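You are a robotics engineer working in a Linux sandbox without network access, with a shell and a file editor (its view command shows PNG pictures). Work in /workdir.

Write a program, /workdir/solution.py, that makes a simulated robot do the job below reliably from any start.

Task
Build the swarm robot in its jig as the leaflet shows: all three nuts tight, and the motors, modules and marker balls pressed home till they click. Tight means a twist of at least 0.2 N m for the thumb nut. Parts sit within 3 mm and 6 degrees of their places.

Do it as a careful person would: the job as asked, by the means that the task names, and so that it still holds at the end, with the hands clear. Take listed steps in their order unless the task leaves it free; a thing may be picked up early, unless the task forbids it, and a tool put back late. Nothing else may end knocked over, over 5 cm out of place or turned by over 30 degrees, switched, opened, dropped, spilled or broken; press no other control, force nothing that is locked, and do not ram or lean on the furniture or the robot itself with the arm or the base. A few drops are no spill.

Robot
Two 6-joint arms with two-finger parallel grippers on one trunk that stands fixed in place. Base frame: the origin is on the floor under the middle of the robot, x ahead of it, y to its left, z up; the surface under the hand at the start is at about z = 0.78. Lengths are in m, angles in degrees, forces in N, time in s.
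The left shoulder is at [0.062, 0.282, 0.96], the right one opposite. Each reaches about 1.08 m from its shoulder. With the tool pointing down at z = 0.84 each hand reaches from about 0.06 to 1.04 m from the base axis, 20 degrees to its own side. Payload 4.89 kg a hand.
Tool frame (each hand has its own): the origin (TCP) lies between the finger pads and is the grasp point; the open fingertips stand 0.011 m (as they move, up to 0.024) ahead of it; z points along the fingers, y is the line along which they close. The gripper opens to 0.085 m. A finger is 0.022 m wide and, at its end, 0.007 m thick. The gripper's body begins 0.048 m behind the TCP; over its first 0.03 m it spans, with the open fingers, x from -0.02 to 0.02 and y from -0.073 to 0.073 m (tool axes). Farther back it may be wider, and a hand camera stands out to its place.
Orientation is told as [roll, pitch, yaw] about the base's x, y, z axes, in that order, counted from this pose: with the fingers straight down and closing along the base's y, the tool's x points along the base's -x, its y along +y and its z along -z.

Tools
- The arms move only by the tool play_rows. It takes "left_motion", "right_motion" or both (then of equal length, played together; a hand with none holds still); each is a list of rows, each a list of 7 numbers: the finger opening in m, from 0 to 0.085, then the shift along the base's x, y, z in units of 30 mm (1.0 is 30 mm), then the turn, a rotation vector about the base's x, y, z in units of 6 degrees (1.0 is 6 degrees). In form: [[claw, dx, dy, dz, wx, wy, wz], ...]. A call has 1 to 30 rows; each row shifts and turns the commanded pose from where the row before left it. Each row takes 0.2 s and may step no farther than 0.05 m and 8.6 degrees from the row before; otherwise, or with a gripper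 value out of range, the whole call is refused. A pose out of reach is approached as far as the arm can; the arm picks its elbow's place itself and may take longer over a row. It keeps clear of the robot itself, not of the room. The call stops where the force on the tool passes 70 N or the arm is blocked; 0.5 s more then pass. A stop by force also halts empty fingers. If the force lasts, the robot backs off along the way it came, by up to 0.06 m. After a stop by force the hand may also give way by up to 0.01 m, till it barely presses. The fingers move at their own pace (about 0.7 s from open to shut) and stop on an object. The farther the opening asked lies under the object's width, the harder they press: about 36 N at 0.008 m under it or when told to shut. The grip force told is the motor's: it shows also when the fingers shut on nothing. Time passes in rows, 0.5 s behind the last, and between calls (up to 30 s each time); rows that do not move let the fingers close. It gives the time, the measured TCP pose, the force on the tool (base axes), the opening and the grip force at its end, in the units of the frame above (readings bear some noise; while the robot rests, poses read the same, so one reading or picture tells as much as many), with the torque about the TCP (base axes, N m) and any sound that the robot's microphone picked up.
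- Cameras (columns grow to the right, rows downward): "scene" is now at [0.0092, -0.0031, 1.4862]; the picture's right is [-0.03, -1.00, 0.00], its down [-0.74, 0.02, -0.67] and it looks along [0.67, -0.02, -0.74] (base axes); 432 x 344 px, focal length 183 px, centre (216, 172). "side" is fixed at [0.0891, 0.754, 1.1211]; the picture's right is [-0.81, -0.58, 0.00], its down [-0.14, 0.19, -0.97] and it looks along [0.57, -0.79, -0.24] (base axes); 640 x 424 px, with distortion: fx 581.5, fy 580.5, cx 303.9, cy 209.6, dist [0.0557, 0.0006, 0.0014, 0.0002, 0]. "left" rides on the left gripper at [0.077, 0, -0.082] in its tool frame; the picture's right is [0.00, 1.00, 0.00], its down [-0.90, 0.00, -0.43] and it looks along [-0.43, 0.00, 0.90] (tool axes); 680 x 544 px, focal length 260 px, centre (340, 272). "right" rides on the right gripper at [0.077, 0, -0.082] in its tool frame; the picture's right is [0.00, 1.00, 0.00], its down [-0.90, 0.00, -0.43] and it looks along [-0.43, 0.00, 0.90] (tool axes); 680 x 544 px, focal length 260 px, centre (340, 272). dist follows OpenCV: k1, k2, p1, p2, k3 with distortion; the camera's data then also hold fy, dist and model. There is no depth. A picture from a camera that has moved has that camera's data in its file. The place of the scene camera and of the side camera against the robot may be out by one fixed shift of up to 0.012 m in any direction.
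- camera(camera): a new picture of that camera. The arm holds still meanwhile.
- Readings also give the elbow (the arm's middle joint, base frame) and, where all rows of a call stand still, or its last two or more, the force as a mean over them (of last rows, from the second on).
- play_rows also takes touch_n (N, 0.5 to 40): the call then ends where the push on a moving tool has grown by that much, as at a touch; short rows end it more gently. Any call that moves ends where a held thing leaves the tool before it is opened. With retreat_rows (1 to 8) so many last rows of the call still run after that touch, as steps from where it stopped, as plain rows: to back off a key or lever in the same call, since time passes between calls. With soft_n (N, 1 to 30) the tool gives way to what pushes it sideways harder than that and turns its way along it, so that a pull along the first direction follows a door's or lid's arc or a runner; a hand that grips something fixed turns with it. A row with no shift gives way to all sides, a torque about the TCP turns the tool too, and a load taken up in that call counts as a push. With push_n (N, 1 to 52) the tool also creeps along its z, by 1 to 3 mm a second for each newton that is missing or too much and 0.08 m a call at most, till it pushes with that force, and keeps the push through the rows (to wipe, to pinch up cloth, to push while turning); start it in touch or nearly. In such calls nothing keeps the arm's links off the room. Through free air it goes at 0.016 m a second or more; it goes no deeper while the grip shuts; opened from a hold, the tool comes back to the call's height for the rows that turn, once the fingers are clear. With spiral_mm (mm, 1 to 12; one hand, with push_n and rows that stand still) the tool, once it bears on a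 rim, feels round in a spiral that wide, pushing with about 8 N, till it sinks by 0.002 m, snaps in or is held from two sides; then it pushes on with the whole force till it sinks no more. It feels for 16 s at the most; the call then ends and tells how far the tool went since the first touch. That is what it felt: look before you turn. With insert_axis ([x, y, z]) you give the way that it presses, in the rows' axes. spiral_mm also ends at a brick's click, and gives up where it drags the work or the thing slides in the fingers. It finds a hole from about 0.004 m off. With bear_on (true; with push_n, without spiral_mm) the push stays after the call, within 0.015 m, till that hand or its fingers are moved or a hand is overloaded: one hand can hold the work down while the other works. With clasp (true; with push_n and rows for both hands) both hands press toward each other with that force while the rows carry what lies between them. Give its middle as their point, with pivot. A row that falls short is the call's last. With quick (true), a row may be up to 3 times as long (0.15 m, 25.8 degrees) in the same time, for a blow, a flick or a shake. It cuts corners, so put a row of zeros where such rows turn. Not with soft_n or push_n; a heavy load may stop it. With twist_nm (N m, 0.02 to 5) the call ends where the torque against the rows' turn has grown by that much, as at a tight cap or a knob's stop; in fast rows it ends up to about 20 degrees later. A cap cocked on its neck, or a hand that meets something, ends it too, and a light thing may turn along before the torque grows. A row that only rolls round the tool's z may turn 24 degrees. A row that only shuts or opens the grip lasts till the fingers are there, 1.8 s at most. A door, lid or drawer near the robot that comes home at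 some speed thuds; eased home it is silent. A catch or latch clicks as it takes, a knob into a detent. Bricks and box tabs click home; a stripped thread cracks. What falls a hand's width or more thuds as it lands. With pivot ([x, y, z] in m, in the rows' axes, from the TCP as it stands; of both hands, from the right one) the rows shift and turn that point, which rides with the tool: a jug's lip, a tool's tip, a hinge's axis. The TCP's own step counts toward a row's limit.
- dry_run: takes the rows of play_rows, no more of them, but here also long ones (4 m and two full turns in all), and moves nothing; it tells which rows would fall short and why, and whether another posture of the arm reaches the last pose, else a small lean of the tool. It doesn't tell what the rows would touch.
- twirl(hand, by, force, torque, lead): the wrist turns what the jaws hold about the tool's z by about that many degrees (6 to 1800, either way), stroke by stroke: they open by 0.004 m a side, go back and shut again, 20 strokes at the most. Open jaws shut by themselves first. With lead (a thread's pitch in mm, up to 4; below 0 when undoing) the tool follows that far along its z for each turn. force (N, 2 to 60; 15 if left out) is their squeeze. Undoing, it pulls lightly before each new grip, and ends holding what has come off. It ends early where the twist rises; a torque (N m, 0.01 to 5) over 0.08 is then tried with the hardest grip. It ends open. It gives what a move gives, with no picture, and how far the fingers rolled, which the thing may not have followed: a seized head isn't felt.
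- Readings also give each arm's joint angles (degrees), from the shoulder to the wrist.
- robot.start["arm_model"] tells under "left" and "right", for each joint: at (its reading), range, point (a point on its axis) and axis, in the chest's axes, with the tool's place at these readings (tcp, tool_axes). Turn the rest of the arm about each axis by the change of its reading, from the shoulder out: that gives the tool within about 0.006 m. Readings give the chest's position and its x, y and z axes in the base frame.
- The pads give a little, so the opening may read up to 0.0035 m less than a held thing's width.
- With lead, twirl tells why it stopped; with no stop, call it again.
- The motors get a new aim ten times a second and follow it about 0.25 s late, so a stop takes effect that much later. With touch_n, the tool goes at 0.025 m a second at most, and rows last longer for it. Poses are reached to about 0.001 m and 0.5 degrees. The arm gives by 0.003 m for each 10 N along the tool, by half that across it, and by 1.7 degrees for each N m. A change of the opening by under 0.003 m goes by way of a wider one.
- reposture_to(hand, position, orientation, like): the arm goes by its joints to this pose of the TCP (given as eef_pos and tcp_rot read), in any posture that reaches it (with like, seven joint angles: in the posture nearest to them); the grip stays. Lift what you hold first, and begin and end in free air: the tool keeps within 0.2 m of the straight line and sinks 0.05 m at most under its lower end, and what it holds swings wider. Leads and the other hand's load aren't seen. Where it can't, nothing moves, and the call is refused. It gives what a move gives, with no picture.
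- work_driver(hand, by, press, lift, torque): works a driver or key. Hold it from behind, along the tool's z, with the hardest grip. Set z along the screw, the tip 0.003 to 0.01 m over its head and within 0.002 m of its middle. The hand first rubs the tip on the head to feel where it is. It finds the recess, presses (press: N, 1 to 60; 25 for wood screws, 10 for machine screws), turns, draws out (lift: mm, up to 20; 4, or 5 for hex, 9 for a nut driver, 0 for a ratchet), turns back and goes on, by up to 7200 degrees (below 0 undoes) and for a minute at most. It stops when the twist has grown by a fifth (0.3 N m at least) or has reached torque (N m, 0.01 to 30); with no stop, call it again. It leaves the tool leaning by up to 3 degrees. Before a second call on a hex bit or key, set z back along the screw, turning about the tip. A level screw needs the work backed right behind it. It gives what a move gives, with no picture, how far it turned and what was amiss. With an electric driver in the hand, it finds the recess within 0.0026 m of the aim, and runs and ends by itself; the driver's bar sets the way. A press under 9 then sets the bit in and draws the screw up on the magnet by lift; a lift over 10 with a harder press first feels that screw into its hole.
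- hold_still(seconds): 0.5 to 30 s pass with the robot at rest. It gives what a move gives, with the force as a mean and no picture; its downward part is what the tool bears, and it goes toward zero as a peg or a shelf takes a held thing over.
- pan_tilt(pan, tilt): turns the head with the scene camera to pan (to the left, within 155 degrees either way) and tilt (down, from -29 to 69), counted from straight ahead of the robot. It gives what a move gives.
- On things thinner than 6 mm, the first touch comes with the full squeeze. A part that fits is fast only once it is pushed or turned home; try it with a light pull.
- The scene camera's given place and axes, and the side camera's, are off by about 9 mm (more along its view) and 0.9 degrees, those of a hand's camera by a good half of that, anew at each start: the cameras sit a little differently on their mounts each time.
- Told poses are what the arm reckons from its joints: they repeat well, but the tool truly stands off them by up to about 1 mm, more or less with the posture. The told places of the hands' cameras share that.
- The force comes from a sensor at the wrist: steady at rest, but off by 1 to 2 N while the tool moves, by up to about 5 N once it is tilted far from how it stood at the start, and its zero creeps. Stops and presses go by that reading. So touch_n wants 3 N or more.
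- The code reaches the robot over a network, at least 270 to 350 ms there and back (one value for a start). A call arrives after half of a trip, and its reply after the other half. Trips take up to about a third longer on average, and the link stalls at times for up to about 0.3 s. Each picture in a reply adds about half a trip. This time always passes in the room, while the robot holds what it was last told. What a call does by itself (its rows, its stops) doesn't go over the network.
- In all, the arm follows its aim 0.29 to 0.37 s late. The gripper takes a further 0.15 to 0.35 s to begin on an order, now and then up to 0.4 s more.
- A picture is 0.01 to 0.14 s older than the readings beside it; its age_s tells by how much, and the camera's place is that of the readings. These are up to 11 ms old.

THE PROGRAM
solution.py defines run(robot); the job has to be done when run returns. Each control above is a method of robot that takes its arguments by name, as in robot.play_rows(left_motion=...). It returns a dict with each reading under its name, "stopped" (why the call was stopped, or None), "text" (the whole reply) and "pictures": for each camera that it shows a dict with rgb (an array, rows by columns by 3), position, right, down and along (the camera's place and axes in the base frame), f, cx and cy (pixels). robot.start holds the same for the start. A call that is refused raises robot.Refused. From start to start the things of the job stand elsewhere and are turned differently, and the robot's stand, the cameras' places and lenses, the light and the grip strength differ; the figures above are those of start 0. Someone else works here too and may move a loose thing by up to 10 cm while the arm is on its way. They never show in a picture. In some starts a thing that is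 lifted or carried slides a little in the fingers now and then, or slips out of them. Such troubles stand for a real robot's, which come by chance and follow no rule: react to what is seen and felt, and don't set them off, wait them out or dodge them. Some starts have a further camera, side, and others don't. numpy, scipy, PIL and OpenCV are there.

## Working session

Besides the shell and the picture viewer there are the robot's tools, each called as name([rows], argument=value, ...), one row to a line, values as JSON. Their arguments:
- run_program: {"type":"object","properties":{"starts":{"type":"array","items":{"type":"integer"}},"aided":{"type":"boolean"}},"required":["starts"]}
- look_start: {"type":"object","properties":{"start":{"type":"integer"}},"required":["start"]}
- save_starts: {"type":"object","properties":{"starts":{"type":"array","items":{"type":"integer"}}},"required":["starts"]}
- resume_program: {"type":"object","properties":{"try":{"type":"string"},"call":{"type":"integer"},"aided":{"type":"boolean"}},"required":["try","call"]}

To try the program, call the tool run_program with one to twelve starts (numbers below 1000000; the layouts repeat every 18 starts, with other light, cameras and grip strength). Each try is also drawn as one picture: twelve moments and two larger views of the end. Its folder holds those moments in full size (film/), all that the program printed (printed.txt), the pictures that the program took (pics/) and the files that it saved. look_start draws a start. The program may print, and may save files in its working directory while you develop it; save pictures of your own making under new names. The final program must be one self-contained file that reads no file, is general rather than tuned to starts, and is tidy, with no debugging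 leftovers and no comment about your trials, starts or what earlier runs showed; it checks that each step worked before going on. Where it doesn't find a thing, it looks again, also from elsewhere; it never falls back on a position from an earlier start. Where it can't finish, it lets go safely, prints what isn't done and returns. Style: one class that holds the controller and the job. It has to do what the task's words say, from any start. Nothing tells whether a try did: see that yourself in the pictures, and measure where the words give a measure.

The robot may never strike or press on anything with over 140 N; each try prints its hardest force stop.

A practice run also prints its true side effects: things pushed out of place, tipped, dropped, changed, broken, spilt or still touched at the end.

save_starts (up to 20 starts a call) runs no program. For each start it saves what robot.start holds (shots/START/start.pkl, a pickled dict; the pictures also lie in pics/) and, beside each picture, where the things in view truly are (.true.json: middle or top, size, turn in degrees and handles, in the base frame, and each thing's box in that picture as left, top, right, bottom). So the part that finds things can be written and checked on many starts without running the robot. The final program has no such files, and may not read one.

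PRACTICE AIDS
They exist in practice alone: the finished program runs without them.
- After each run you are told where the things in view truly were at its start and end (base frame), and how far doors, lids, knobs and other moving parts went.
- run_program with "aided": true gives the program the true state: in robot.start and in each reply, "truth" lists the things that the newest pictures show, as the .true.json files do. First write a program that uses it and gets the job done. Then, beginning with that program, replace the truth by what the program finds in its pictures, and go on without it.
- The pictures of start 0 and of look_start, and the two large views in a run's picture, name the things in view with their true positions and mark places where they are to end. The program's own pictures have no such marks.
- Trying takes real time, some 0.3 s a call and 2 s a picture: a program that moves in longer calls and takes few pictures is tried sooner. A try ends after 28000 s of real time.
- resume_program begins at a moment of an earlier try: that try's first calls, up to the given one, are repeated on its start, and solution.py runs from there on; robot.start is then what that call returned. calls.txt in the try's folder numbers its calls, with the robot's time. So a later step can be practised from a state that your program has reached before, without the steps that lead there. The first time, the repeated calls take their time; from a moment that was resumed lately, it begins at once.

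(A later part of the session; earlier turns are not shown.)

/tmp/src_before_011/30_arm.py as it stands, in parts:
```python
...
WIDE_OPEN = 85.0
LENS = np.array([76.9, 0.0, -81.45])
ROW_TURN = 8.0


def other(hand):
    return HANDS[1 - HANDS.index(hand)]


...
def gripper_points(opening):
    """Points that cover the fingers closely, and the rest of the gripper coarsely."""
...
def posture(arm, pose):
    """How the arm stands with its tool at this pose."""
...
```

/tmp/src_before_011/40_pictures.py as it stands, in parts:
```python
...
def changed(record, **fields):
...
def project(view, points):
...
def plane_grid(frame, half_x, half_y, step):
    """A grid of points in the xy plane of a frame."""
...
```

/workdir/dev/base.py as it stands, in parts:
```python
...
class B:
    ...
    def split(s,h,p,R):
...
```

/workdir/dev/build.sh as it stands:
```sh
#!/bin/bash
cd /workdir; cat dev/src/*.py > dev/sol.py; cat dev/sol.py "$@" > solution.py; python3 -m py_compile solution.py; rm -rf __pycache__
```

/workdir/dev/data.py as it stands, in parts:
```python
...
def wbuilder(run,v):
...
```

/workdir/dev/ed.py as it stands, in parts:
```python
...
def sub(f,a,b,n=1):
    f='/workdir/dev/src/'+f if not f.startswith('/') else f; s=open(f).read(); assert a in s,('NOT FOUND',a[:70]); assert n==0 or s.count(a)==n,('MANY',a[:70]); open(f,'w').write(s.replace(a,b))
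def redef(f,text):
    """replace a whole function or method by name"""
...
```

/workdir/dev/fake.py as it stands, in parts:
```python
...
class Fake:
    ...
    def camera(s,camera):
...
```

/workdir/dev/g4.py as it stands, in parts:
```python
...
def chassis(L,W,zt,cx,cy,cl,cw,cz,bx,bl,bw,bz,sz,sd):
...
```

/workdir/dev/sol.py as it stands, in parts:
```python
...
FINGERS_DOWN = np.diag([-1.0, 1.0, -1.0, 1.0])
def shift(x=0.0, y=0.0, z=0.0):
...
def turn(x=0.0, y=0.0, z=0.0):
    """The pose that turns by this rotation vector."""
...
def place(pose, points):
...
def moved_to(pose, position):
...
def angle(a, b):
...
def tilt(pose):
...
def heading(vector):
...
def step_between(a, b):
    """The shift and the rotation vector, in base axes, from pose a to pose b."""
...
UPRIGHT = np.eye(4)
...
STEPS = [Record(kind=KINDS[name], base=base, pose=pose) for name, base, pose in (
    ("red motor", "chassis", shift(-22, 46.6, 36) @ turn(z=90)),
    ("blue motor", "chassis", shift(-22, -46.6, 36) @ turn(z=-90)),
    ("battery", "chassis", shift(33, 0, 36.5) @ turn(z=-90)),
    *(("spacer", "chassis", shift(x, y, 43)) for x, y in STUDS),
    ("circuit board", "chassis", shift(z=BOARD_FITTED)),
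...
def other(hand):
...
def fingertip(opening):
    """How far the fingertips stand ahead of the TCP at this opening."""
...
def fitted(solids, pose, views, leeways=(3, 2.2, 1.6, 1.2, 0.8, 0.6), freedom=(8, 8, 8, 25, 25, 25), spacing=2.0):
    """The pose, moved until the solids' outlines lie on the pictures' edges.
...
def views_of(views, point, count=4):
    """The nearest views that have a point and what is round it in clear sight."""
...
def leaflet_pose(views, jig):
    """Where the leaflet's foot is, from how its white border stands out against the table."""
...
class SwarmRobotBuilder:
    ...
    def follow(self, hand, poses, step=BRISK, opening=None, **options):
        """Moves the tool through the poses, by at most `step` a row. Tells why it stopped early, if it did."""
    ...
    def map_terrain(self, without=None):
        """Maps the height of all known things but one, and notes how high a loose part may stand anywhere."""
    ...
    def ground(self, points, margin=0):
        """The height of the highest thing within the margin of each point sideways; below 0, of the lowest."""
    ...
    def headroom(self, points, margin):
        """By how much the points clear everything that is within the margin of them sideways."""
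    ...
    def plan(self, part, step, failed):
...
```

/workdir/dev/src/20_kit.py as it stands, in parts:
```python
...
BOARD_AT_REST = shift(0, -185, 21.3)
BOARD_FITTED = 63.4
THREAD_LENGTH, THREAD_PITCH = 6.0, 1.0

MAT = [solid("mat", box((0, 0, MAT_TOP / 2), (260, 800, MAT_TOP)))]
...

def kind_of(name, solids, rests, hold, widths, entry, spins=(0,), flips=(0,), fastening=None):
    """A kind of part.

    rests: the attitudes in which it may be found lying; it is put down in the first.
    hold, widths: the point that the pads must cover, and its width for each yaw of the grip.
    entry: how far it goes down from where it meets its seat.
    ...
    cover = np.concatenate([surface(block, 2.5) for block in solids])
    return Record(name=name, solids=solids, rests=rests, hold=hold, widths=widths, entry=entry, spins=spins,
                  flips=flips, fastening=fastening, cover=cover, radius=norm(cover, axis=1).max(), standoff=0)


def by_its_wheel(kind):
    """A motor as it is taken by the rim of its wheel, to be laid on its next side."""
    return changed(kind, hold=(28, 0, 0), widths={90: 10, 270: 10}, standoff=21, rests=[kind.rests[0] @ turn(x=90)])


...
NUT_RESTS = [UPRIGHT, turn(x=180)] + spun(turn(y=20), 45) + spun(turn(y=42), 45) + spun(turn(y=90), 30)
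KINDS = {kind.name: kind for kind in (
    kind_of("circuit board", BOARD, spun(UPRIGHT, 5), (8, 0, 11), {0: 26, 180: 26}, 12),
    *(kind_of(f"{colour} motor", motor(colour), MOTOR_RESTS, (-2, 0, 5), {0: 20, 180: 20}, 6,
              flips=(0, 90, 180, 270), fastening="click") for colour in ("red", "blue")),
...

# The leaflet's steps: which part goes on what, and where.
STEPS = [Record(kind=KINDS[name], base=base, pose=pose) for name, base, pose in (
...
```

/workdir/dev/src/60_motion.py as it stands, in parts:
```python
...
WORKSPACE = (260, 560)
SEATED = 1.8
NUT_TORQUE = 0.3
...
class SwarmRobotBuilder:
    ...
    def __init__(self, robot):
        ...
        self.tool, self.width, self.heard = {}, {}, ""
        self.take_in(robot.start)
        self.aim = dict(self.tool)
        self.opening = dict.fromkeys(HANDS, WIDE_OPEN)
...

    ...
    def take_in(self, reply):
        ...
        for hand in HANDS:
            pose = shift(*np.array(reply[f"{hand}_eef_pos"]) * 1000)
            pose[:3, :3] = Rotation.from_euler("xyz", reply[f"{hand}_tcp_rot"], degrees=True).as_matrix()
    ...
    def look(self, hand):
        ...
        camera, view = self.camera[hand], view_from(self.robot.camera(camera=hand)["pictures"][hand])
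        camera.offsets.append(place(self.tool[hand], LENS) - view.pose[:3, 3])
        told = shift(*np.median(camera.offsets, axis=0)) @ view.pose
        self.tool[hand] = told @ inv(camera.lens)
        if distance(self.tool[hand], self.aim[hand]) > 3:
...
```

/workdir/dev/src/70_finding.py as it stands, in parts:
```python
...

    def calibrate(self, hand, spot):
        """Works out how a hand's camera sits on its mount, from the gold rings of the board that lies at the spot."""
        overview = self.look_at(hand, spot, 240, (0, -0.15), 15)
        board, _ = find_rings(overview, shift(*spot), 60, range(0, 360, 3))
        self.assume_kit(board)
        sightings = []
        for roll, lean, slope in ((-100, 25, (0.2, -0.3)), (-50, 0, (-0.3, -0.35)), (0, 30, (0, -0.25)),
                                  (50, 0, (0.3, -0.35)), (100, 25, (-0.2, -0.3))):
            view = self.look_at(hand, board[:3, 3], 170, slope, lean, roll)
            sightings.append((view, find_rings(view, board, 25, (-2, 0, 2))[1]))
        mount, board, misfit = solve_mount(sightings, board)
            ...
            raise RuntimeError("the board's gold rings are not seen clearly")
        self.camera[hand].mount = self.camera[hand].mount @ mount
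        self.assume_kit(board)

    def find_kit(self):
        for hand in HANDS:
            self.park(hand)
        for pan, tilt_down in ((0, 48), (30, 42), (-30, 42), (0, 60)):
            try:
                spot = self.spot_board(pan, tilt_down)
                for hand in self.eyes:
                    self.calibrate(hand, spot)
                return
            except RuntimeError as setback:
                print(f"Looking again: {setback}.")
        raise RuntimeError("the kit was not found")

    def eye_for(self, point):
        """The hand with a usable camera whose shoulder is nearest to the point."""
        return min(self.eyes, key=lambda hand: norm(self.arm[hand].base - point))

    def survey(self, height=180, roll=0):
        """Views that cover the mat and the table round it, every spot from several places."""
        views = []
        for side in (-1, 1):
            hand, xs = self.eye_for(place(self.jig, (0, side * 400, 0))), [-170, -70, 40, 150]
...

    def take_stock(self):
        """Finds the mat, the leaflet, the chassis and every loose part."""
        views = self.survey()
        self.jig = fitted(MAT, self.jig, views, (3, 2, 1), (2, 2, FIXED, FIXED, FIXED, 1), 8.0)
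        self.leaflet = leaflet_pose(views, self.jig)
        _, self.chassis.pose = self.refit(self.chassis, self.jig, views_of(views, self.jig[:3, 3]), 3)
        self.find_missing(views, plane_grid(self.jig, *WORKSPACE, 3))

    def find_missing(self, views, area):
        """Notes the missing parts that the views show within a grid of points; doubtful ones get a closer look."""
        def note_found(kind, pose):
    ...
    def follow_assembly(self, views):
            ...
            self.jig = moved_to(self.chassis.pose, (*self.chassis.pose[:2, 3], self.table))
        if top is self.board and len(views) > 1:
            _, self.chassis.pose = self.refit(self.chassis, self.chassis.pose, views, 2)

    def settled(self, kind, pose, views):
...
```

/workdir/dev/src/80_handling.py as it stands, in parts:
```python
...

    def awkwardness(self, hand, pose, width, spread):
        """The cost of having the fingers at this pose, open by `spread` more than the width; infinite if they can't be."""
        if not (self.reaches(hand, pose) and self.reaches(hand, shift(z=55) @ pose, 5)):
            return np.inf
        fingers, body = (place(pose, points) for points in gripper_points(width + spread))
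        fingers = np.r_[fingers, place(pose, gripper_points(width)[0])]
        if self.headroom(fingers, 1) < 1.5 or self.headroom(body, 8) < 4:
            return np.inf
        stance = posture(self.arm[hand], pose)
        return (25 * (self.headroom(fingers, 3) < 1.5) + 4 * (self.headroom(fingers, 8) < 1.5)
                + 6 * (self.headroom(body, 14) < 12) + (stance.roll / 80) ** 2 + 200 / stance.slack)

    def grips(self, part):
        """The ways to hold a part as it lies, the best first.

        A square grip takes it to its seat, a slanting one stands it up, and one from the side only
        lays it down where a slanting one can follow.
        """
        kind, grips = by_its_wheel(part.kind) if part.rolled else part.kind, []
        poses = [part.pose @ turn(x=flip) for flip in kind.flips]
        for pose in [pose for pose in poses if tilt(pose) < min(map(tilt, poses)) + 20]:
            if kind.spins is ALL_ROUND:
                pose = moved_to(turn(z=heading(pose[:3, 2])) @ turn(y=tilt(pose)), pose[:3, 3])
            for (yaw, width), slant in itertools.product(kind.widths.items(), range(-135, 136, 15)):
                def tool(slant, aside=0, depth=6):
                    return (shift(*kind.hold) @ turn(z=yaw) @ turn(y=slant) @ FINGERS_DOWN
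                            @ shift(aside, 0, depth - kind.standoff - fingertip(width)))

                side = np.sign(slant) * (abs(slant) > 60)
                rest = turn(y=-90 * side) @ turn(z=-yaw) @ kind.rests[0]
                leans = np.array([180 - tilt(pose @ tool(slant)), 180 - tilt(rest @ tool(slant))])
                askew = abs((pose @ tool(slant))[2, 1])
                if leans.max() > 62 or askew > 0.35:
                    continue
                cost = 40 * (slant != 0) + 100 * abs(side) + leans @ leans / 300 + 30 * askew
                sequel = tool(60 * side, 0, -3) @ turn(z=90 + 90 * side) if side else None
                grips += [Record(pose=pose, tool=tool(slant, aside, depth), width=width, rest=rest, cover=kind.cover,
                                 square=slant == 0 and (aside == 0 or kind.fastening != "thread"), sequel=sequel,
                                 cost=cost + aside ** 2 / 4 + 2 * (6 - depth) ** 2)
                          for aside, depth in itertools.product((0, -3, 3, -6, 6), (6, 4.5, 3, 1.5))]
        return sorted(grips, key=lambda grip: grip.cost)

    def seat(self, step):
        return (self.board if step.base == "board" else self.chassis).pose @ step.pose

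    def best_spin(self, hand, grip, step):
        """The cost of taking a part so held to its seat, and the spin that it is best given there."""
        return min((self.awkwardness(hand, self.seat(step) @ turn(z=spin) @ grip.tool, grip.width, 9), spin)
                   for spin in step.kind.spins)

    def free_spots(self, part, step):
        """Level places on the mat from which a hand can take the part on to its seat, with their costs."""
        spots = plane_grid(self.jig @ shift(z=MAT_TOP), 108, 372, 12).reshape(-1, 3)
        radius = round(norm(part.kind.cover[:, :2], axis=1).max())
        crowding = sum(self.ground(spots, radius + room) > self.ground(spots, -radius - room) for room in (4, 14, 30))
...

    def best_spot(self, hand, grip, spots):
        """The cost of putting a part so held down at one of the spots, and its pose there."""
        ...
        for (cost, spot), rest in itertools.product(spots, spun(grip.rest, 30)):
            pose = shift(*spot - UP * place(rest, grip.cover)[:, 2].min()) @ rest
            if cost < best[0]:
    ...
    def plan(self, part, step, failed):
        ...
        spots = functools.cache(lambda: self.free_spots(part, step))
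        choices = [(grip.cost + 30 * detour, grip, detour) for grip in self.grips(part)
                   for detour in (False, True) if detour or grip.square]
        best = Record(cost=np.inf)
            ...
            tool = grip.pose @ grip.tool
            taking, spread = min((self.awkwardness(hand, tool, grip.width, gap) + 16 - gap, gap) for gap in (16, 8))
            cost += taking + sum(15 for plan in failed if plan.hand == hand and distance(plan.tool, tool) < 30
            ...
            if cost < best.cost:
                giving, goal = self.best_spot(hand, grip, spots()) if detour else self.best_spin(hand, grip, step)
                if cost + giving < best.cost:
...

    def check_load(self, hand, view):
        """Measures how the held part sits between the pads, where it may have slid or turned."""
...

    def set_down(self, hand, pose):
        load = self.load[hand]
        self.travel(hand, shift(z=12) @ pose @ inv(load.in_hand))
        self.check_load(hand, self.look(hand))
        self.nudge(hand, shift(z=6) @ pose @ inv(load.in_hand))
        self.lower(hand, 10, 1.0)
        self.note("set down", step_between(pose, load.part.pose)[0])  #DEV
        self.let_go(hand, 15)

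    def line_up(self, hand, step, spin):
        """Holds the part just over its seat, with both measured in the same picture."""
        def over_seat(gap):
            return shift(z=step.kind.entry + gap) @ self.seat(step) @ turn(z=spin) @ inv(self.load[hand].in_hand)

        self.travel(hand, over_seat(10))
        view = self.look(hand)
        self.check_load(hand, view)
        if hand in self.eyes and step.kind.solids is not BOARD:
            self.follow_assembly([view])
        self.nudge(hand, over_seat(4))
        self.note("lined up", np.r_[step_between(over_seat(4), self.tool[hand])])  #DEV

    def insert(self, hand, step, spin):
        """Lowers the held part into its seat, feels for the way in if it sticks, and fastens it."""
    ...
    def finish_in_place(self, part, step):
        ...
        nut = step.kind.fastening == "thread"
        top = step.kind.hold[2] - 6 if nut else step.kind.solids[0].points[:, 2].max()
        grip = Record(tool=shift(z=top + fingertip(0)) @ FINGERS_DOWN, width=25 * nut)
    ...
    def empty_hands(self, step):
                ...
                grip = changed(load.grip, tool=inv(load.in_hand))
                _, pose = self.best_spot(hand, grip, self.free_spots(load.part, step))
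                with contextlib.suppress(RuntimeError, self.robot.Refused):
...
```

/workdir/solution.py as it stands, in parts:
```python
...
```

resume_program(try="012_start7", call=103, aided=true)

```text
start 7: the program ran to its end; ended at 226 s after 13 calls; force stops 0; side effects: bot motor red is still touched; picture: runs/015_start7/film.png
truly, at the start (base frame, m): battery pack middle [0.752, 0.349, 0.8], turned 113.0 degrees; spacer middle [0.599, 0.424, 0.807], turned 162.0 degrees; spacer middle [0.749, -0.01, 0.807], turned -131.0 degrees; spacer middle [0.651, 0.422, 0.807], turned 162.0 degrees; circuit board middle [0.63, -0.155, 0.82], turned -90.0 degrees; gear motor middle [0.644, 0.168, 0.805], turned -141.0 degrees; gear motor middle [0.698, -0.426, 0.796], turned 142.0 degrees; thumb nut middle [0.722, 0.142, 0.796], turned 33.0 degrees; thumb nut middle [0.715, 0.426, 0.796], turned 87.0 degrees; thumb nut middle [0.518, 0.297, 0.796], turned -19.0 degrees; radio module middle [0.521, 0.451, 0.794], turned 14.0 degrees; sensor module middle [0.633, -0.354, 0.803], turned -164.0 degrees; marker ball middle [0.586, -0.416, 0.793], turned -107.0 degrees; marker ball middle [0.755, -0.295, 0.802], turned -50.0 degrees; marker ball middle [0.486, -0.218, 0.789], turned -74.0 degrees; robot chassis middle [0.63, 0.03, 0.823], turned -90.0 degrees
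truly, at the end (base frame, m): battery pack middle [0.752, 0.349, 0.8], turned 113.0 degrees; spacer middle [0.599, 0.424, 0.807], turned 162.0 degrees; spacer middle [0.749, -0.01, 0.807], turned -131.0 degrees; spacer middle [0.651, 0.422, 0.807], turned 162.0 degrees; circuit board middle [0.63, -0.155, 0.82], turned -90.0 degrees; gear motor middle [0.608, 0.076, 0.824], turned -90.0 degrees; gear motor middle [0.698, -0.426, 0.796], turned 142.0 degrees; thumb nut middle [0.722, 0.142, 0.796], turned 33.0 degrees; thumb nut middle [0.715, 0.426, 0.796], turned 87.0 degrees; thumb nut middle [0.518, 0.297, 0.796], turned -20.0 degrees; radio module middle [0.521, 0.451, 0.794], turned 14.0 degrees; sensor module middle [0.633, -0.354, 0.803], turned -164.0 degrees; marker ball middle [0.586, -0.416, 0.793], turned -107.0 degrees; marker ball middle [0.755, -0.295, 0.802], turned -50.0 degrees; marker ball middle [0.486, -0.218, 0.789], turned -74.0 degrees; robot chassis middle [0.63, 0.029, 0.83], turned -90.0 degrees
push 0.8394 1.1 snap , as far along as the tool got
pull 0.8396 -1.7  
pull 0.8409 -2.0  
pull 0.8422 -2.5  
pull 0.8435 -2.2  
pull 0.8446 -3.0  
pull 0.8451 -1.7  
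pull 0.8464 -2.2  
[([0.608, 0.076, 0.824], 0), ([0.63, 0.029, 0.83], 0)]
```

```bash
cd /workdir
cd dev && cat > /tmp/e.py <<'E'
import sys; sys.path.insert(0,'/workdir/dev')
from ed import *
sub('20_kit.py','(-2, 0, 5)','(-2, 0, 7)')
redef('40_pictures.py','''
def solve_mount(sightings, board, height_known=False):
    """How a hand camera really sits, and where the board is, from its rings as seen from several sides."""
    def poses(x):
        return shift(*x[:3]) @ turn(*x[3:6]), board @ shift(*x[6:9]) @ turn(*x[9:])

    def misfit(x):
        mount, pose = poses(x)
        errors = [project(changed(view, pose=view.pose @ mount), place(pose, (*STUDS[number], 0))) - pixel
                  for view, rings in sightings for number, pixel in rings.items()]
        return np.concatenate(errors + [x[:3] * 0.01, x[3:6] * 0.2, x[8:11] * (5 * height_known, 1, 1)])

    result = least_squares(misfit, np.zeros(12), loss="soft_l1", f_scale=0.3)
    return *poses(result.x), np.median(np.abs(result.fun))
''')
sub('60_motion.py','SEATED = 1.8','SEATED = 2.3')
sub('60_motion.py','''        self.take_in(robot.start)
''','''        self.bias = {hand: np.zeros(3) for hand in HANDS}
        self.take_in(robot.start)
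''')
sub('60_motion.py','''np.array(reply[f"{hand}_eef_pos"]) * 1000)''','''np.array(reply[f"{hand}_eef_pos"]) * 1000 + self.bias[hand])''')
sub('60_motion.py','''        camera.offsets.append(place(self.tool[hand], LENS) - view.pose[:3, 3])
        told = shift(*np.median(camera.offsets, axis=0)) @ view.pose
''','''        camera.offsets.append(place(self.tool[hand], LENS) - self.bias[hand] - view.pose[:3, 3])
        told = shift(*np.median(camera.offsets, axis=0) + self.bias[hand]) @ view.pose
''')
sub('70_finding.py','''    def calibrate(self, hand, spot):''','''    def feel_board(self, hand):
        """The board's pose, with the height that a light touch on its heat sink shows."""
        tool = self.board.pose @ shift(*HEAT_SINK_TOP + UP * fingertip(0)) @ FINGERS_DOWN
        self.park(other(hand))
        self.travel(hand, shift(z=9) @ tool, 0)
        self.lower(hand, 16, 1.0)
        self.stay(hand, 3, push_n=4)
        excess = self.tool[hand][2, 3] - tool[2, 3]
        self.note("felt", hand, excess, self.tool[hand][2, 3])  #DEV
        self.lift(hand, 24)
        if abs(excess) > 5:
            raise RuntimeError("the board is not where it was seen")
        return shift(z=excess) @ self.board.pose

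    def calibrate(self, hand, spot):''')
sub('70_finding.py','''"""Works out how a hand's camera sits on its mount, from the gold rings of the board that lies at the spot."""''','''"""Works out how a hand's camera sits, from the gold rings of the board at the spot. Tells the board's pose."""''')
sub('70_finding.py','''        self.camera[hand].mount = self.camera[hand].mount @ mount
        self.assume_kit(board)
''','''        self.assume_kit(board)
        mount, board, _ = solve_mount(sightings, self.feel_board(hand), height_known=True)
        self.camera[hand].mount = self.camera[hand].mount @ mount
        self.assume_kit(board)
        return board
''')
redef('70_finding.py','''
    def find_kit(self):
        """Finds the board, and uses it to bring both arms and their cameras into one frame."""
        for hand in HANDS:
            self.park(hand)
        for pan, tilt_down in ((0, 48), (30, 42), (-30, 42), (0, 60)):
            try:
                spot = self.spot_board(pan, tilt_down)
                boards = {hand: self.calibrate(hand, spot) for hand in self.eyes}
                boards.update({hand: self.feel_board(hand) for hand in HANDS if hand not in self.eyes})
                break
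            except (RuntimeError, self.robot.Refused) as setback:
                print(f"Looking again: {setback}.")
        else:
            raise RuntimeError("the kit was not found")
        for hand, board in boards.items():
            self.bias[hand] = self.board.pose[:3, 3] - board[:3, 3]
            self.aim[hand] = shift(*self.bias[hand]) @ self.aim[hand]
            self.tool[hand] = shift(*self.bias[hand]) @ self.tool[hand]
            self.note("bias", hand, self.bias[hand])  #DEV
''')
sub('20_kit.py','BOARD_FITTED = 63.4\n','BOARD_FITTED = 63.4\nHEAT_SINK_TOP = np.array([8.0, 0.0, 20.0])\n')
redef('70_finding.py','''
    def take_stock(self):
        """Finds the chassis, the mat, the leaflet and every loose part."""
        views, board = self.survey(), self.board.pose
        self.follow_assembly(views_of(views, self.jig[:3, 3]))
        self.board.pose = board
        self.jig = fitted(MAT, self.jig, views, (3, 2, 1), (2, 2, FIXED, FIXED, FIXED, 1), 8.0)
        self.leaflet = leaflet_pose(views, self.jig)
        self.find_missing(views, plane_grid(self.jig, *WORKSPACE, 3))
''')
sub('70_finding.py','''        if top is self.board and len(views) > 1:
            _, self.chassis.pose = self.refit(self.chassis, self.chassis.pose, views, 2)
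''','''        if top is self.board:
            self.chassis.pose[2, 3] = pose[2, 3] - BOARD_FITTED
''')
s=open('src/80_handling.py').read()
a=s.index('    def check_load'); b=s.index('    def set_down'); open('src/80_handling.py','w').write(s[:a]+s[b:])
redef('80_handling.py','''
    def set_down(self, hand, pose):
        load = self.load[hand]
        self.travel(hand, shift(z=9) @ pose @ inv(load.in_hand))
        self.lower(hand, 14, 1.0)
        self.note("set down", step_between(pose, load.part.pose)[0])  #DEV
        self.let_go(hand, 15)
''')
redef('80_handling.py','''
    def line_up(self, hand, step, spin):
        """Holds the part just over its seat, as that is seen from there."""
        def over_seat(gap):
            return shift(z=step.kind.entry + gap) @ self.seat(step) @ turn(z=spin) @ inv(self.load[hand].in_hand)

        self.travel(hand, over_seat(11))
        view = self.look(hand)
        self.note("in hand", 0, part=self.load[hand].part)  #DEV
        if hand in self.eyes and step.kind.solids is not BOARD:
            self.follow_assembly([view])
        self.nudge(hand, over_seat(5))
        self.note("lined up", np.r_[step_between(over_seat(5), self.tool[hand])])  #DEV
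''')
E
python3 /tmp/e.py; grep -h "lined up" /workdir/runs/012_*/log.txt | sed 's/.*(\(.*\))/\1/' | python3 -c "
import sys,numpy as np
a=np.loadtxt(sys.stdin); print(a.mean(0).round(2),a.std(0).round(2),np.abs(a).max(0))"
```

```text
[ 0.01  0.05 -0.03  0.03 -0.01  0.  ] [0.41 0.41 0.39 0.17 0.17 0.2 ] [1.  1.1 1.1 0.5 0.5 0.6]
```

```bash
cd /workdir/dev && export OMP_NUM_THREADS=1 OPENBLAS_NUM_THREADS=1 && ./build.sh && cat > t24.py <<'E'
from data import *
import collections
rng=np.random.default_rng(int(sys.argv[1])); C=collections.defaultdict(lambda:[0,0,0]); bad=[]
RESTS={'motor':[turn(y=-12),turn(y=-12),turn(y=90)],'battery':[UPRIGHT,UPRIGHT,turn(x=90),turn(x=180)],'spacer':[UPRIGHT,turn(y=90),turn(y=90)],'nut':[UPRIGHT,turn(x=180),turn(y=35),turn(y=90)],'module':[turn(x=90),turn(x=90),turn(y=90),UPRIGHT,turn(x=180)],'ball':[turn(y=80),turn(y=80),UPRIGHT]}
t0=time.time(); tm=0
runs=sorted(os.path.basename(d) for d in glob.glob('/workdir/runs/012_*'))[int(sys.argv[1])%2::2]
for run in runs:
    for f in sorted(glob.glob(f'/workdir/runs/{run}/state_*.pkl')):
        st=Record(**pickle.load(open(f,'rb'))); step=STEPS[st.step]; kn=step.kind.name.split()[-1]
        if kn=='board': continue
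        b=wbuilder(run,st); part=b.part_for(step); p0=part.pose; b.map_terrain(without=part); n=0
        while n<4:
            xy=p0[:2,3]+(b.seat(step)-p0)[:2,3]*rng.uniform(.1,1)+rng.normal(0,15,2); i=rng.integers(len(RESTS[kn]))
            pose=shift(*xy,0)@turn(z=rng.uniform(0,360))@RESTS[kn][i]; c=place(pose,step.kind.cover)
            z=(b.ground(c)-c[:,2]).max()
            if z+c[:,2].min()>b.ground(pose[:3,3],-3)+0.5: continue
            n+=1; part.pose=shift(z=z)@pose; key=(kn,round(tilt(pose)),i if kn=='module' and i==2 else 0); C[key][0]+=1; t1=time.time()
            try: C[key][2]+=b.plan(part,step,[]).grip.cost>=200
            except RuntimeError: C[key][1]+=1; bad.append((run,f,part.pose)); print(key,place(inv(b.jig),part.pose[:3,3]).round())
            tm=max(tm,time.time()-t1)
for k in sorted(C): print(k,C[k])
print(time.time()-t0,tm); pickle.dump(bad,open(f'/tmp/bad{sys.argv[1]}.pkl','wb'))
E
(python3 t24.py 0 > /tmp/a0.txt & python3 t24.py 1 > /tmp/a1.txt; wait); paste <(grep -v "\.\]" /tmp/a0.txt) <(grep -v "\.\]" /tmp/a1.txt); cat /tmp/a[01].txt | grep "\.\]" | sort | tr -s ' ' | tr '\n' ';'
```

```text
('ball', 0, 0) [21, 1, np.int64(0)]	('ball', 0, 0) [20, 1, np.int64(0)]
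('ball', 80, 0) [39, 10, np.int64(0)]	('ball', 80, 0) [40, 8, np.int64(0)]
('battery', 0, 0) [11, 0, np.int64(0)]	('battery', 0, 0) [5, 0, np.int64(0)]
('battery', 90, 0) [6, 6, 0]	('battery', 90, 0) [9, 9, 0]
('battery', 180, 0) [3, 0, np.int64(0)]	('battery', 180, 0) [6, 2, np.int64(0)]
('module', 0, 0) [9, 0, np.int64(0)]	('module', 0, 0) [9, 0, np.int64(0)]
('module', 90, 0) [16, 2, np.int64(0)]	('module', 90, 0) [19, 5, np.int64(0)]
('module', 90, np.int64(2)) [8, 2, np.int64(0)]	('module', 90, np.int64(2)) [8, 1, np.int64(0)]
('module', 180, 0) [7, 3, np.int64(0)]	('module', 180, 0) [4, 1, np.int64(0)]
('motor', 12, 0) [28, 1, np.int64(0)]	('motor', 12, 0) [24, 1, np.int64(0)]
('motor', 90, 0) [12, 0, np.int64(0)]	('motor', 90, 0) [16, 0, np.int64(0)]
('nut', 0, 0) [17, 0, np.int64(0)]	('nut', 0, 0) [17, 0, np.int64(0)]
('nut', 35, 0) [19, 2, np.int64(0)]	('nut', 35, 0) [14, 1, np.int64(0)]
('nut', 90, 0) [12, 3, np.int64(0)]	('nut', 90, 0) [14, 0, np.int64(0)]
('nut', 180, 0) [12, 12, 0]	('nut', 180, 0) [15, 15, 0]
('spacer', 0, 0) [22, 0, np.int64(0)]	('spacer', 0, 0) [26, 0, np.int64(0)]
('spacer', 90, 0) [38, 6, np.int64(0)]	('spacer', 90, 0) [34, 6, np.int64(0)]
365.7477955818176 7.949632406234741	356.2028908729553 8.311255931854248
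('ball', 0, 0) [-56. -77. 25.];('ball', 0, 0) [90. 5. 26.];('ball', 80, 0) [ 49. -197. 18.];('ball', 80, 0) [ -25. -119. 18.];('ball', 80, 0) [ -39. -249. 18.];('ball', 80, 0) [ -67. -109. 18.];('ball', 80, 0) [ 42. -15. 72.];('ball', 80, 0) [ 99. -31. 18.];('ball', 80, 0) [ 99. -46. 18.];('ball', 80, 0) [-100. -59. 18.];('ball', 80, 0) [-44. -52. 73.];('ball', 80, 0) [-52. -94. 18.];('ball', 80, 0) [-66. -28. 73.];('ball', 80, 0) [-74. -24. 72.];('ball', 80, 0) [-85. -95. 18.];('ball', 80, 0) [-98. 11. 18.];('ball', 80, 0) [-98. -38. 18.];('ball', 80, 0) [102. -19. 18.];('ball', 80, 0) [104. -39. 18.];('ball', 80, 0) [110. -52. 18.];('battery', 180, 0) [ 9. 235. 20.];('battery', 180, 0) [25. 15. 41.];('battery', 90, 0) [ -1. 227. 26.];('battery', 90, 0) [ 15. 150. 26.];('battery', 90, 0) [ 19. 232. 26.];('battery', 90, 0) [ 27. 138. 26.];('battery', 90, 0) [ 38. 278. 26.];('battery', 90, 0) [ 49. 212. 26.];('battery', 90, 0) [ 55. 135. 26.];('battery', 90, 0) [ 63. 136. 26.];('battery', 90, 0) [-17. 191. 26.];('battery', 90, 0) [-51. 277. 26.];('battery', 90, 0) [-73. 150. 26.];('battery', 90, 0) [102. 144. 26.];('battery', 90, 0) [34. 32. 47.];('battery', 90, 0) [39. 21. 47.];('battery', 90, 0) [83. 57. 43.];('module', 180, 0) [ 62. -313. 20.];('module', 180, 0) [ -82. -109. 20.];('module', 180, 0) [ 22. -97. 20.];('module', 180, 0) [-16. 199. 20.];('module', 90, 0) [ -1. 194. 15.];('module', 90, 0) [ -14. -182. 15.];('module', 90, 0) [ -4. 294. 15.];('module', 90, 0) [ -60. -149. 15.];('module', 90, 0) [-28. 360. 15.];('module', 90, 0) [-63. 100. 15.];('module', 90, 0) [-97. -82. 15.];('module', 90, np.int64(2)) [ 1. -127. 21.];('module', 90, np.int64(2)) [ 9. 75. 21.];('module', 90, np.int64(2)) [-53. 108. 21.];('motor', 12, 0) [ 27. -362. 25.];('motor', 12, 0) [ 54.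 -202. 38.];('nut', 180, 0) [ 3. 112. 14.];('nut', 180, 0) [ 3. 193. 14.];('nut', 180, 0) [ 44. -38. 68.];('nut', 180, 0) [ 47. -12. 70.];('nut', 180, 0) [-10. 162. 14.];('nut', 180, 0) [-111. 176. 14.];('nut', 180, 0) [-115. 164. 14.];('nut', 180, 0) [-127. 80. 14.];('nut', 180, 0) [-16. 139. 14.];('nut', 180, 0) [-17. 123. 14.];('nut', 180, 0) [-23. -26. 67.];('nut', 180, 0) [-32. 180. 14.];('nut', 180, 0) [-35. 141. 14.];('nut', 180, 0) [-36. 104. 14.];('nut', 180, 0) [-37. 181. 14.];('nut', 180, 0) [-41. -31. 68.];('nut', 180, 0) [-56. 222. 14.];('nut', 180, 0) [-65. 140. 14.];('nut', 180, 0) [-71. 33. 68.];('nut', 180, 0) [-8. 99. 14.];('nut', 180, 0) [-86. 163. 14.];('nut', 180, 0) [-9. 98. 14.];('nut', 180, 0) [123. 11. 14.];('nut', 180, 0) [29. 80. 14.];('nut', 180, 0) [47. 3. 67.];('nut', 180, 0) [62. 90. 14.];('nut', 180, 0) [67. 24. 68.];('nut', 35, 0) [-52. 102. 20.];('nut', 35, 0) [51. 84. 20.];('nut', 35, 0) [98. 36. 20.];('nut', 90, 0) [100. 11. 22.];('nut', 90, 0) [102. 68. 22.];('nut', 90, 0) [42. 6. 76.];('spacer', 90, 0) [ 40. -49. 31.];('spacer', 90, 0) [ 53. -60. 31.];('spacer', 90, 0) [ 7. 60. 32.];('spacer', 90, 0) [ 88. 104. 16.];('spacer', 90, 0) [ 99. 131. 16.];('spacer', 90, 0) [-18. 111. 16.];('spacer', 90, 0) [-53. 39. 32.];('spacer', 90, 0) [-55. 39. 31.];('spacer', 90, 0) [-67. 27. 32.];('spacer', 90, 0) [100. 71. 16.];('spacer', 90, 0) [65. 19. 34.];('spacer', 90, 0) [80. 60. 33.];
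```

```bash
cd /workdir/dev && export OMP_NUM_THREADS=1 OPENBLAS_NUM_THREADS=1 && cat > /tmp/e.py <<'E'
import sys; sys.path.insert(0,'/workdir/dev')
from ed import *
f='20_kit.py'
sub(f,'def kind_of(name, solids, rests, hold, widths','def kind_of(name, solids, rests, holds, widths')
sub(f,'    hold, widths: the point that the pads must cover, and its width for each yaw of the grip.','    holds: points of which the pads must cover one; the first, when it goes to its seat.\n    widths: its width for each yaw of the grip.')
sub(f,'hold=hold, widths=widths','holds=holds, widths=widths')
sub(f,'hold=(28, 0, 0), widths={90: 10, 270: 10}, standoff=21, rests=','holds=[(28, 0, 0)], widths={90: 10, 270: 10}, standoff=21, rests=')
s=open('src/'+f).read(); a=s.index('KINDS = {'); b=s.index('# The leaflet')
s=s[:a]+'''BATTERY_HOLDS = [(0, 0, 4), (0, 0, -5), (18, 9, 0), (-18, -9, 0)]
MODULE_HOLDS = [(0, 0, 1), (0, 0, -7), (7, 3, 4), (-7, -3, 4)]
KINDS = {kind.name: kind for kind in (
    kind_of("circuit board", BOARD, spun(UPRIGHT, 5), [(8, 0, 11)], {0: 26, 180: 26}, 12),
    *(kind_of(f"{colour} motor", motor(colour), MOTOR_RESTS, [(-2, 0, 7)], {0: 20, 180: 20}, 6,
              flips=(0, 90, 180, 270), fastening="click") for colour in ("red", "blue")),
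    kind_of("battery", BATTERY, BATTERY_RESTS, BATTERY_HOLDS, {0: 34, 90: 72, 180: 34, 270: 72}, 5),
    *(kind_of(name, module(colour), MODULE_RESTS, MODULE_HOLDS, {0: 13, 90: 24, 180: 13, 270: 24}, 6, (0, 180),
              fastening="click") for name, colour in (("radio module", "purple"), ("sensor module", "yellow"))),
    kind_of("thumb nut", NUT, NUT_RESTS, [(0, 0, 1.5), (0, 0, -3)], dict.fromkeys(ALL_ROUND, 25), 10, ALL_ROUND,
            fastening="thread"),
    kind_of("marker ball", BALL, [UPRIGHT] + spun(turn(y=80), 30), [(0, 0, -1)], dict.fromkeys(ALL_ROUND, 19), 6,
            ALL_ROUND, fastening="click"),
    kind_of("spacer", SPACER, [UPRIGHT] + spun(turn(y=90), 15, 180), [(0, 0, 8), (0, 0, 14)],
            dict.fromkeys(ALL_ROUND, 14), 48, ALL_ROUND, flips=(0, 180)),
)}

'''+s[b:]; open('src/'+f,'w').write(s)
f='80_handling.py'
redef(f,'''
    def grips(self, part):
        """The ways to hold a part so that it can be brought upright.

        A square grip takes it to its seat, a slanting one stands it up, and one from the side only
        lays it down where a slanting one can follow.
        """
        kind = by_its_wheel(part.kind) if part.rolled else part.kind
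        poses = [part.pose @ turn(x=flip) for flip in kind.flips]
        for pose in [pose for pose in poses if tilt(pose) < min(map(tilt, poses)) + 20]:
            if kind.spins is ALL_ROUND:
                pose = moved_to(turn(z=heading(pose[:3, 2])) @ turn(y=tilt(pose)), pose[:3, 3])
            for (yaw, width), slant in itertools.product(kind.widths.items(), range(-135, 136, 15)):
                pinch = turn(z=yaw) @ turn(y=slant) @ shift(z=kind.standoff + fingertip(width)) @ FINGERS_DOWN
                side = np.sign(slant) * (abs(slant) > 60)
                rest = turn(y=-90 * side) @ turn(z=-yaw) @ kind.rests[0]
                leans = np.array([180 - tilt(pose @ pinch), 180 - tilt(rest @ pinch)])
                askew = abs((pose @ pinch)[2, 1])
                if leans.max() > 62 or askew > 0.35:
                    continue
                cost = 40 * (slant != 0) + 100 * abs(side) + leans @ leans / 300 + 30 * askew + max(width - 35, 0)
                sequel = (shift(*kind.holds[0]) @ turn(z=yaw) @ turn(y=60 * side) @ shift(z=fingertip(width) + 3)
                          @ FINGERS_DOWN @ turn(z=90 + 90 * side))
                for (rank, hold), (toll, aside, depth) in itertools.product(enumerate(kind.holds), PAD_PLACES):
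                    yield Record(pose=pose, tool=shift(*hold) @ pinch @ shift(aside, 0, depth), width=width, rest=rest,
                                 square=slant == rank == 0 and (aside == 0 or kind.fastening != "thread"),
                                 sequel=sequel if side else None, cost=cost + toll + 25 * (rank > 0))

    def freeing_grips(self, part):
        """Grips across any two opposite points of a part, that only take it as it lies out of a tight place."""
        points = place(part.pose, part.kind.cover)
        for yaw in ALL_ROUND:
            across = points @ turn(z=yaw)[:3, 1]
            ends = np.array([points[side > side.max() - 1].mean(0) for side in (-across, across)])
            width, skew = round(np.ptp(across)), angle(ends[1] - ends[0], turn(z=yaw)[:3, 1])
            if skew > 28 or width > WIDE_OPEN - 10:
                continue
            for lean, (toll, aside, depth) in itertools.product(range(-45, 46, 15), PAD_PLACES):
                tool = (shift(*ends.mean(0)) @ turn(z=yaw) @ turn(y=lean) @ FINGERS_DOWN
                        @ shift(aside, 0, depth - fingertip(width)))
                yield Record(pose=part.pose, tool=inv(part.pose) @ tool, width=width, rest=moved_to(part.pose, 0),
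                             square=False, sequel=None, cost=300 + toll + 2 * skew + lean ** 2 / 300)
''')
sub('30_arm.py','ROW_TURN = 8.0\n','''ROW_TURN = 8.0

# Where on the pads a held point may lie: the cost of it, how far off their middle, and how far from their tips.
PAD_PLACES = [(aside ** 2 / 4 + 2 * (6 - depth) ** 2, aside, depth)
              for aside in (0, -3, 3, -6, 6, -8.5, 8.5) for depth in (6, 4.5, 3, 1.5)]
''')
sub(f,'''        choices = [(grip.cost + 30 * detour, grip, detour) for grip in self.grips(part)
''','''        choices = [(grip.cost + 30 * detour, grip, detour) for grip in (*self.grips(part), *self.freeing_grips(part))
''')
sub(f,'''for gap in (16, 8))''','''for gap in (16, 8, 5))''')
sub(f,'''taking, spread = min((self.awkwardness(hand, tool, grip.width, gap) + 16 - gap, gap) for gap in (16, 8, 5))''','''taking, spread = min((self.awkwardness(hand, tool, grip.width, gap) + toll, gap)
                                 for toll, gap in ((0, min(16, WIDE_OPEN - grip.width)), (8, 8), (60, 4)))''')
sub(f,'def best_spot(self, hand, grip, spots):','def best_spot(self, hand, part, grip, spots):')
sub(f,'grip.cover','part.kind.cover')
sub(f,'self.best_spot(hand, grip, spots())','self.best_spot(hand, part, grip, spots())')
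sub(f,'self.best_spot(hand, grip, self.free','self.best_spot(hand, load.part, grip, self.free')
sub(f,'step.kind.hold[2]','step.kind.holds[0][2]')
redef(f,'''
    def awkwardness(self, hand, pose, width, spread):
        """The cost of having the fingers at this pose, open by `spread` more than the width; infinite if they can't be."""
        fingers, body = gripper_points(width + spread)
        fingers = place(pose, np.r_[fingers, gripper_points(width)[0]])
        if self.headroom(fingers, 1) < 1.5:
            return np.inf
        body = place(pose, body)
        if self.headroom(body, 4) < 3 or not (self.reaches(hand, pose) and self.reaches(hand, shift(z=55) @ pose, 5)):
            return np.inf
        stance = posture(self.arm[hand], pose)
        return (25 * (self.headroom(fingers, 3) < 1.5) + 4 * (self.headroom(fingers, 8) < 1.5)
                + 80 * (self.headroom(body, 8) < 4) + 6 * (self.headroom(body, 14) < 12)
                + (stance.roll / 80) ** 2 + 200 / stance.slack)
''')
E
python3 /tmp/e.py && ./build.sh && cat > t25.py <<'E'
from data import *
bad=pickle.load(open(f'/tmp/bad{sys.argv[1]}.pkl','rb'))
for run,f,pose in bad:
    st=Record(**pickle.load(open(f,'rb'))); step=STEPS[st.step]; b=wbuilder(run,st); part=b.part_for(step); part.pose=pose; t=time.time()
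    try: p=b.plan(part,step,[]); r='%d/%d s%d'%(p.cost,p.grip.cost,p.spread)
    except RuntimeError: r='FAIL '+str(place(inv(b.jig),pose[:3,3]).round().astype(int))
    print(step.kind.name.split()[-1],round(tilt(pose)),r,'%ds'%(time.time()-t))
E
(python3 t25.py 0 > /tmp/b0.txt & python3 t25.py 1 > /tmp/b1.txt; wait); cat /tmp/b[01].txt | sort | tr -s ' ' | tr '\n' ';'
```

```text
ball 0 191/50 s16 3s;ball 0 FAIL [-56 -77 25] 5s;ball 80 165/97 s16 0s;ball 80 240/102 s4 1s;ball 80 255/199 s8 1s;ball 80 257/207 s16 1s;ball 80 267/215 s8 2s;ball 80 327/199 s16 1s;ball 80 332/198 s16 1s;ball 80 341/301 s16 1s;ball 80 343/305 s16 2s;ball 80 344/308 s16 1s;ball 80 347/305 s16 1s;ball 80 348/310 s16 2s;ball 80 358/223 s4 1s;ball 80 358/310 s16 1s;ball 80 358/312 s16 1s;ball 80 362/223 s4 2s;ball 80 368/322 s16 2s;ball 80 431/384 s16 2s;battery 180 240/185 s16 0s;battery 180 242/180 s16 1s;battery 90 141/94 s13 1s;battery 90 142/92 s13 1s;battery 90 144/94 s13 1s;battery 90 149/92 s13 1s;battery 90 149/92 s13 1s;battery 90 150/92 s13 1s;battery 90 151/92 s13 1s;battery 90 151/94 s13 1s;battery 90 170/121 s13 1s;battery 90 184/90 s8 1s;battery 90 187/129 s13 3s;battery 90 188/123 s13 1s;battery 90 234/178 s13 1s;battery 90 237/177 s13 6s;battery 90 240/178 s13 4s;module 180 235/180 s16 3s;module 180 245/196 s16 3s;module 180 261/214 s16 2s;module 180 263/214 s16 4s;module 90 139/93 s16 0s;module 90 208/78 s8 1s;module 90 215/165 s8 1s;module 90 215/169 s16 2s;module 90 224/178 s16 2s;module 90 231/187 s16 1s;module 90 233/178 s8 2s;module 90 301/223 s8 1s;module 90 376/333 s16 2s;module 90 FAIL [ 9 75 21] 2s;motor 12 367/308 s12 12s;motor 12 52/19 s16 0s;nut 180 244/207 s16 5s;nut 180 244/207 s16 6s;nut 180 245/207 s16 5s;nut 180 245/207 s16 6s;nut 180 245/207 s16 7s;nut 180 246/207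 s16 3s;nut 180 246/207 s16 5s;nut 180 246/207 s16 5s;nut 180 247/207 s16 4s;nut 180 248/207 s16 3s;nut 180 248/207 s16 3s;nut 180 248/207 s16 4s;nut 180 250/207 s16 2s;nut 180 250/207 s16 2s;nut 180 251/207 s16 3s;nut 180 252/207 s16 3s;nut 180 253/207 s16 3s;nut 180 255/207 s16 3s;nut 180 255/207 s16 5s;nut 180 257/207 s16 4s;nut 180 259/207 s16 5s;nut 180 260/207 s8 2s;nut 180 281/207 s16 5s;nut 180 365/320 s16 4s;nut 180 368/324 s16 5s;nut 180 370/229 s4 5s;nut 180 370/327 s16 4s;nut 35 230/99 s4 2s;nut 35 389/343 s16 4s;nut 35 424/377 s16 4s;nut 90 371/310 s8 2s;nut 90 388/344 s16 2s;nut 90 450/396 s8 2s;spacer 90 126/73 s16 0s;spacer 90 157/115 s16 1s;spacer 90 160/106 s16 1s;spacer 90 167/116 s8 1s;spacer 90 195/138 s8 1s;spacer 90 222/178 s16 2s;spacer 90 326/187 s8 2s;spacer 90 330/189 s4 3s;spacer 90 353/307 s16 3s;spacer 90 362/312 s16 3s;spacer 90 FAIL [ 40 -49 31] 3s;spacer 90 FAIL [ 7 60 32] 3s;
```

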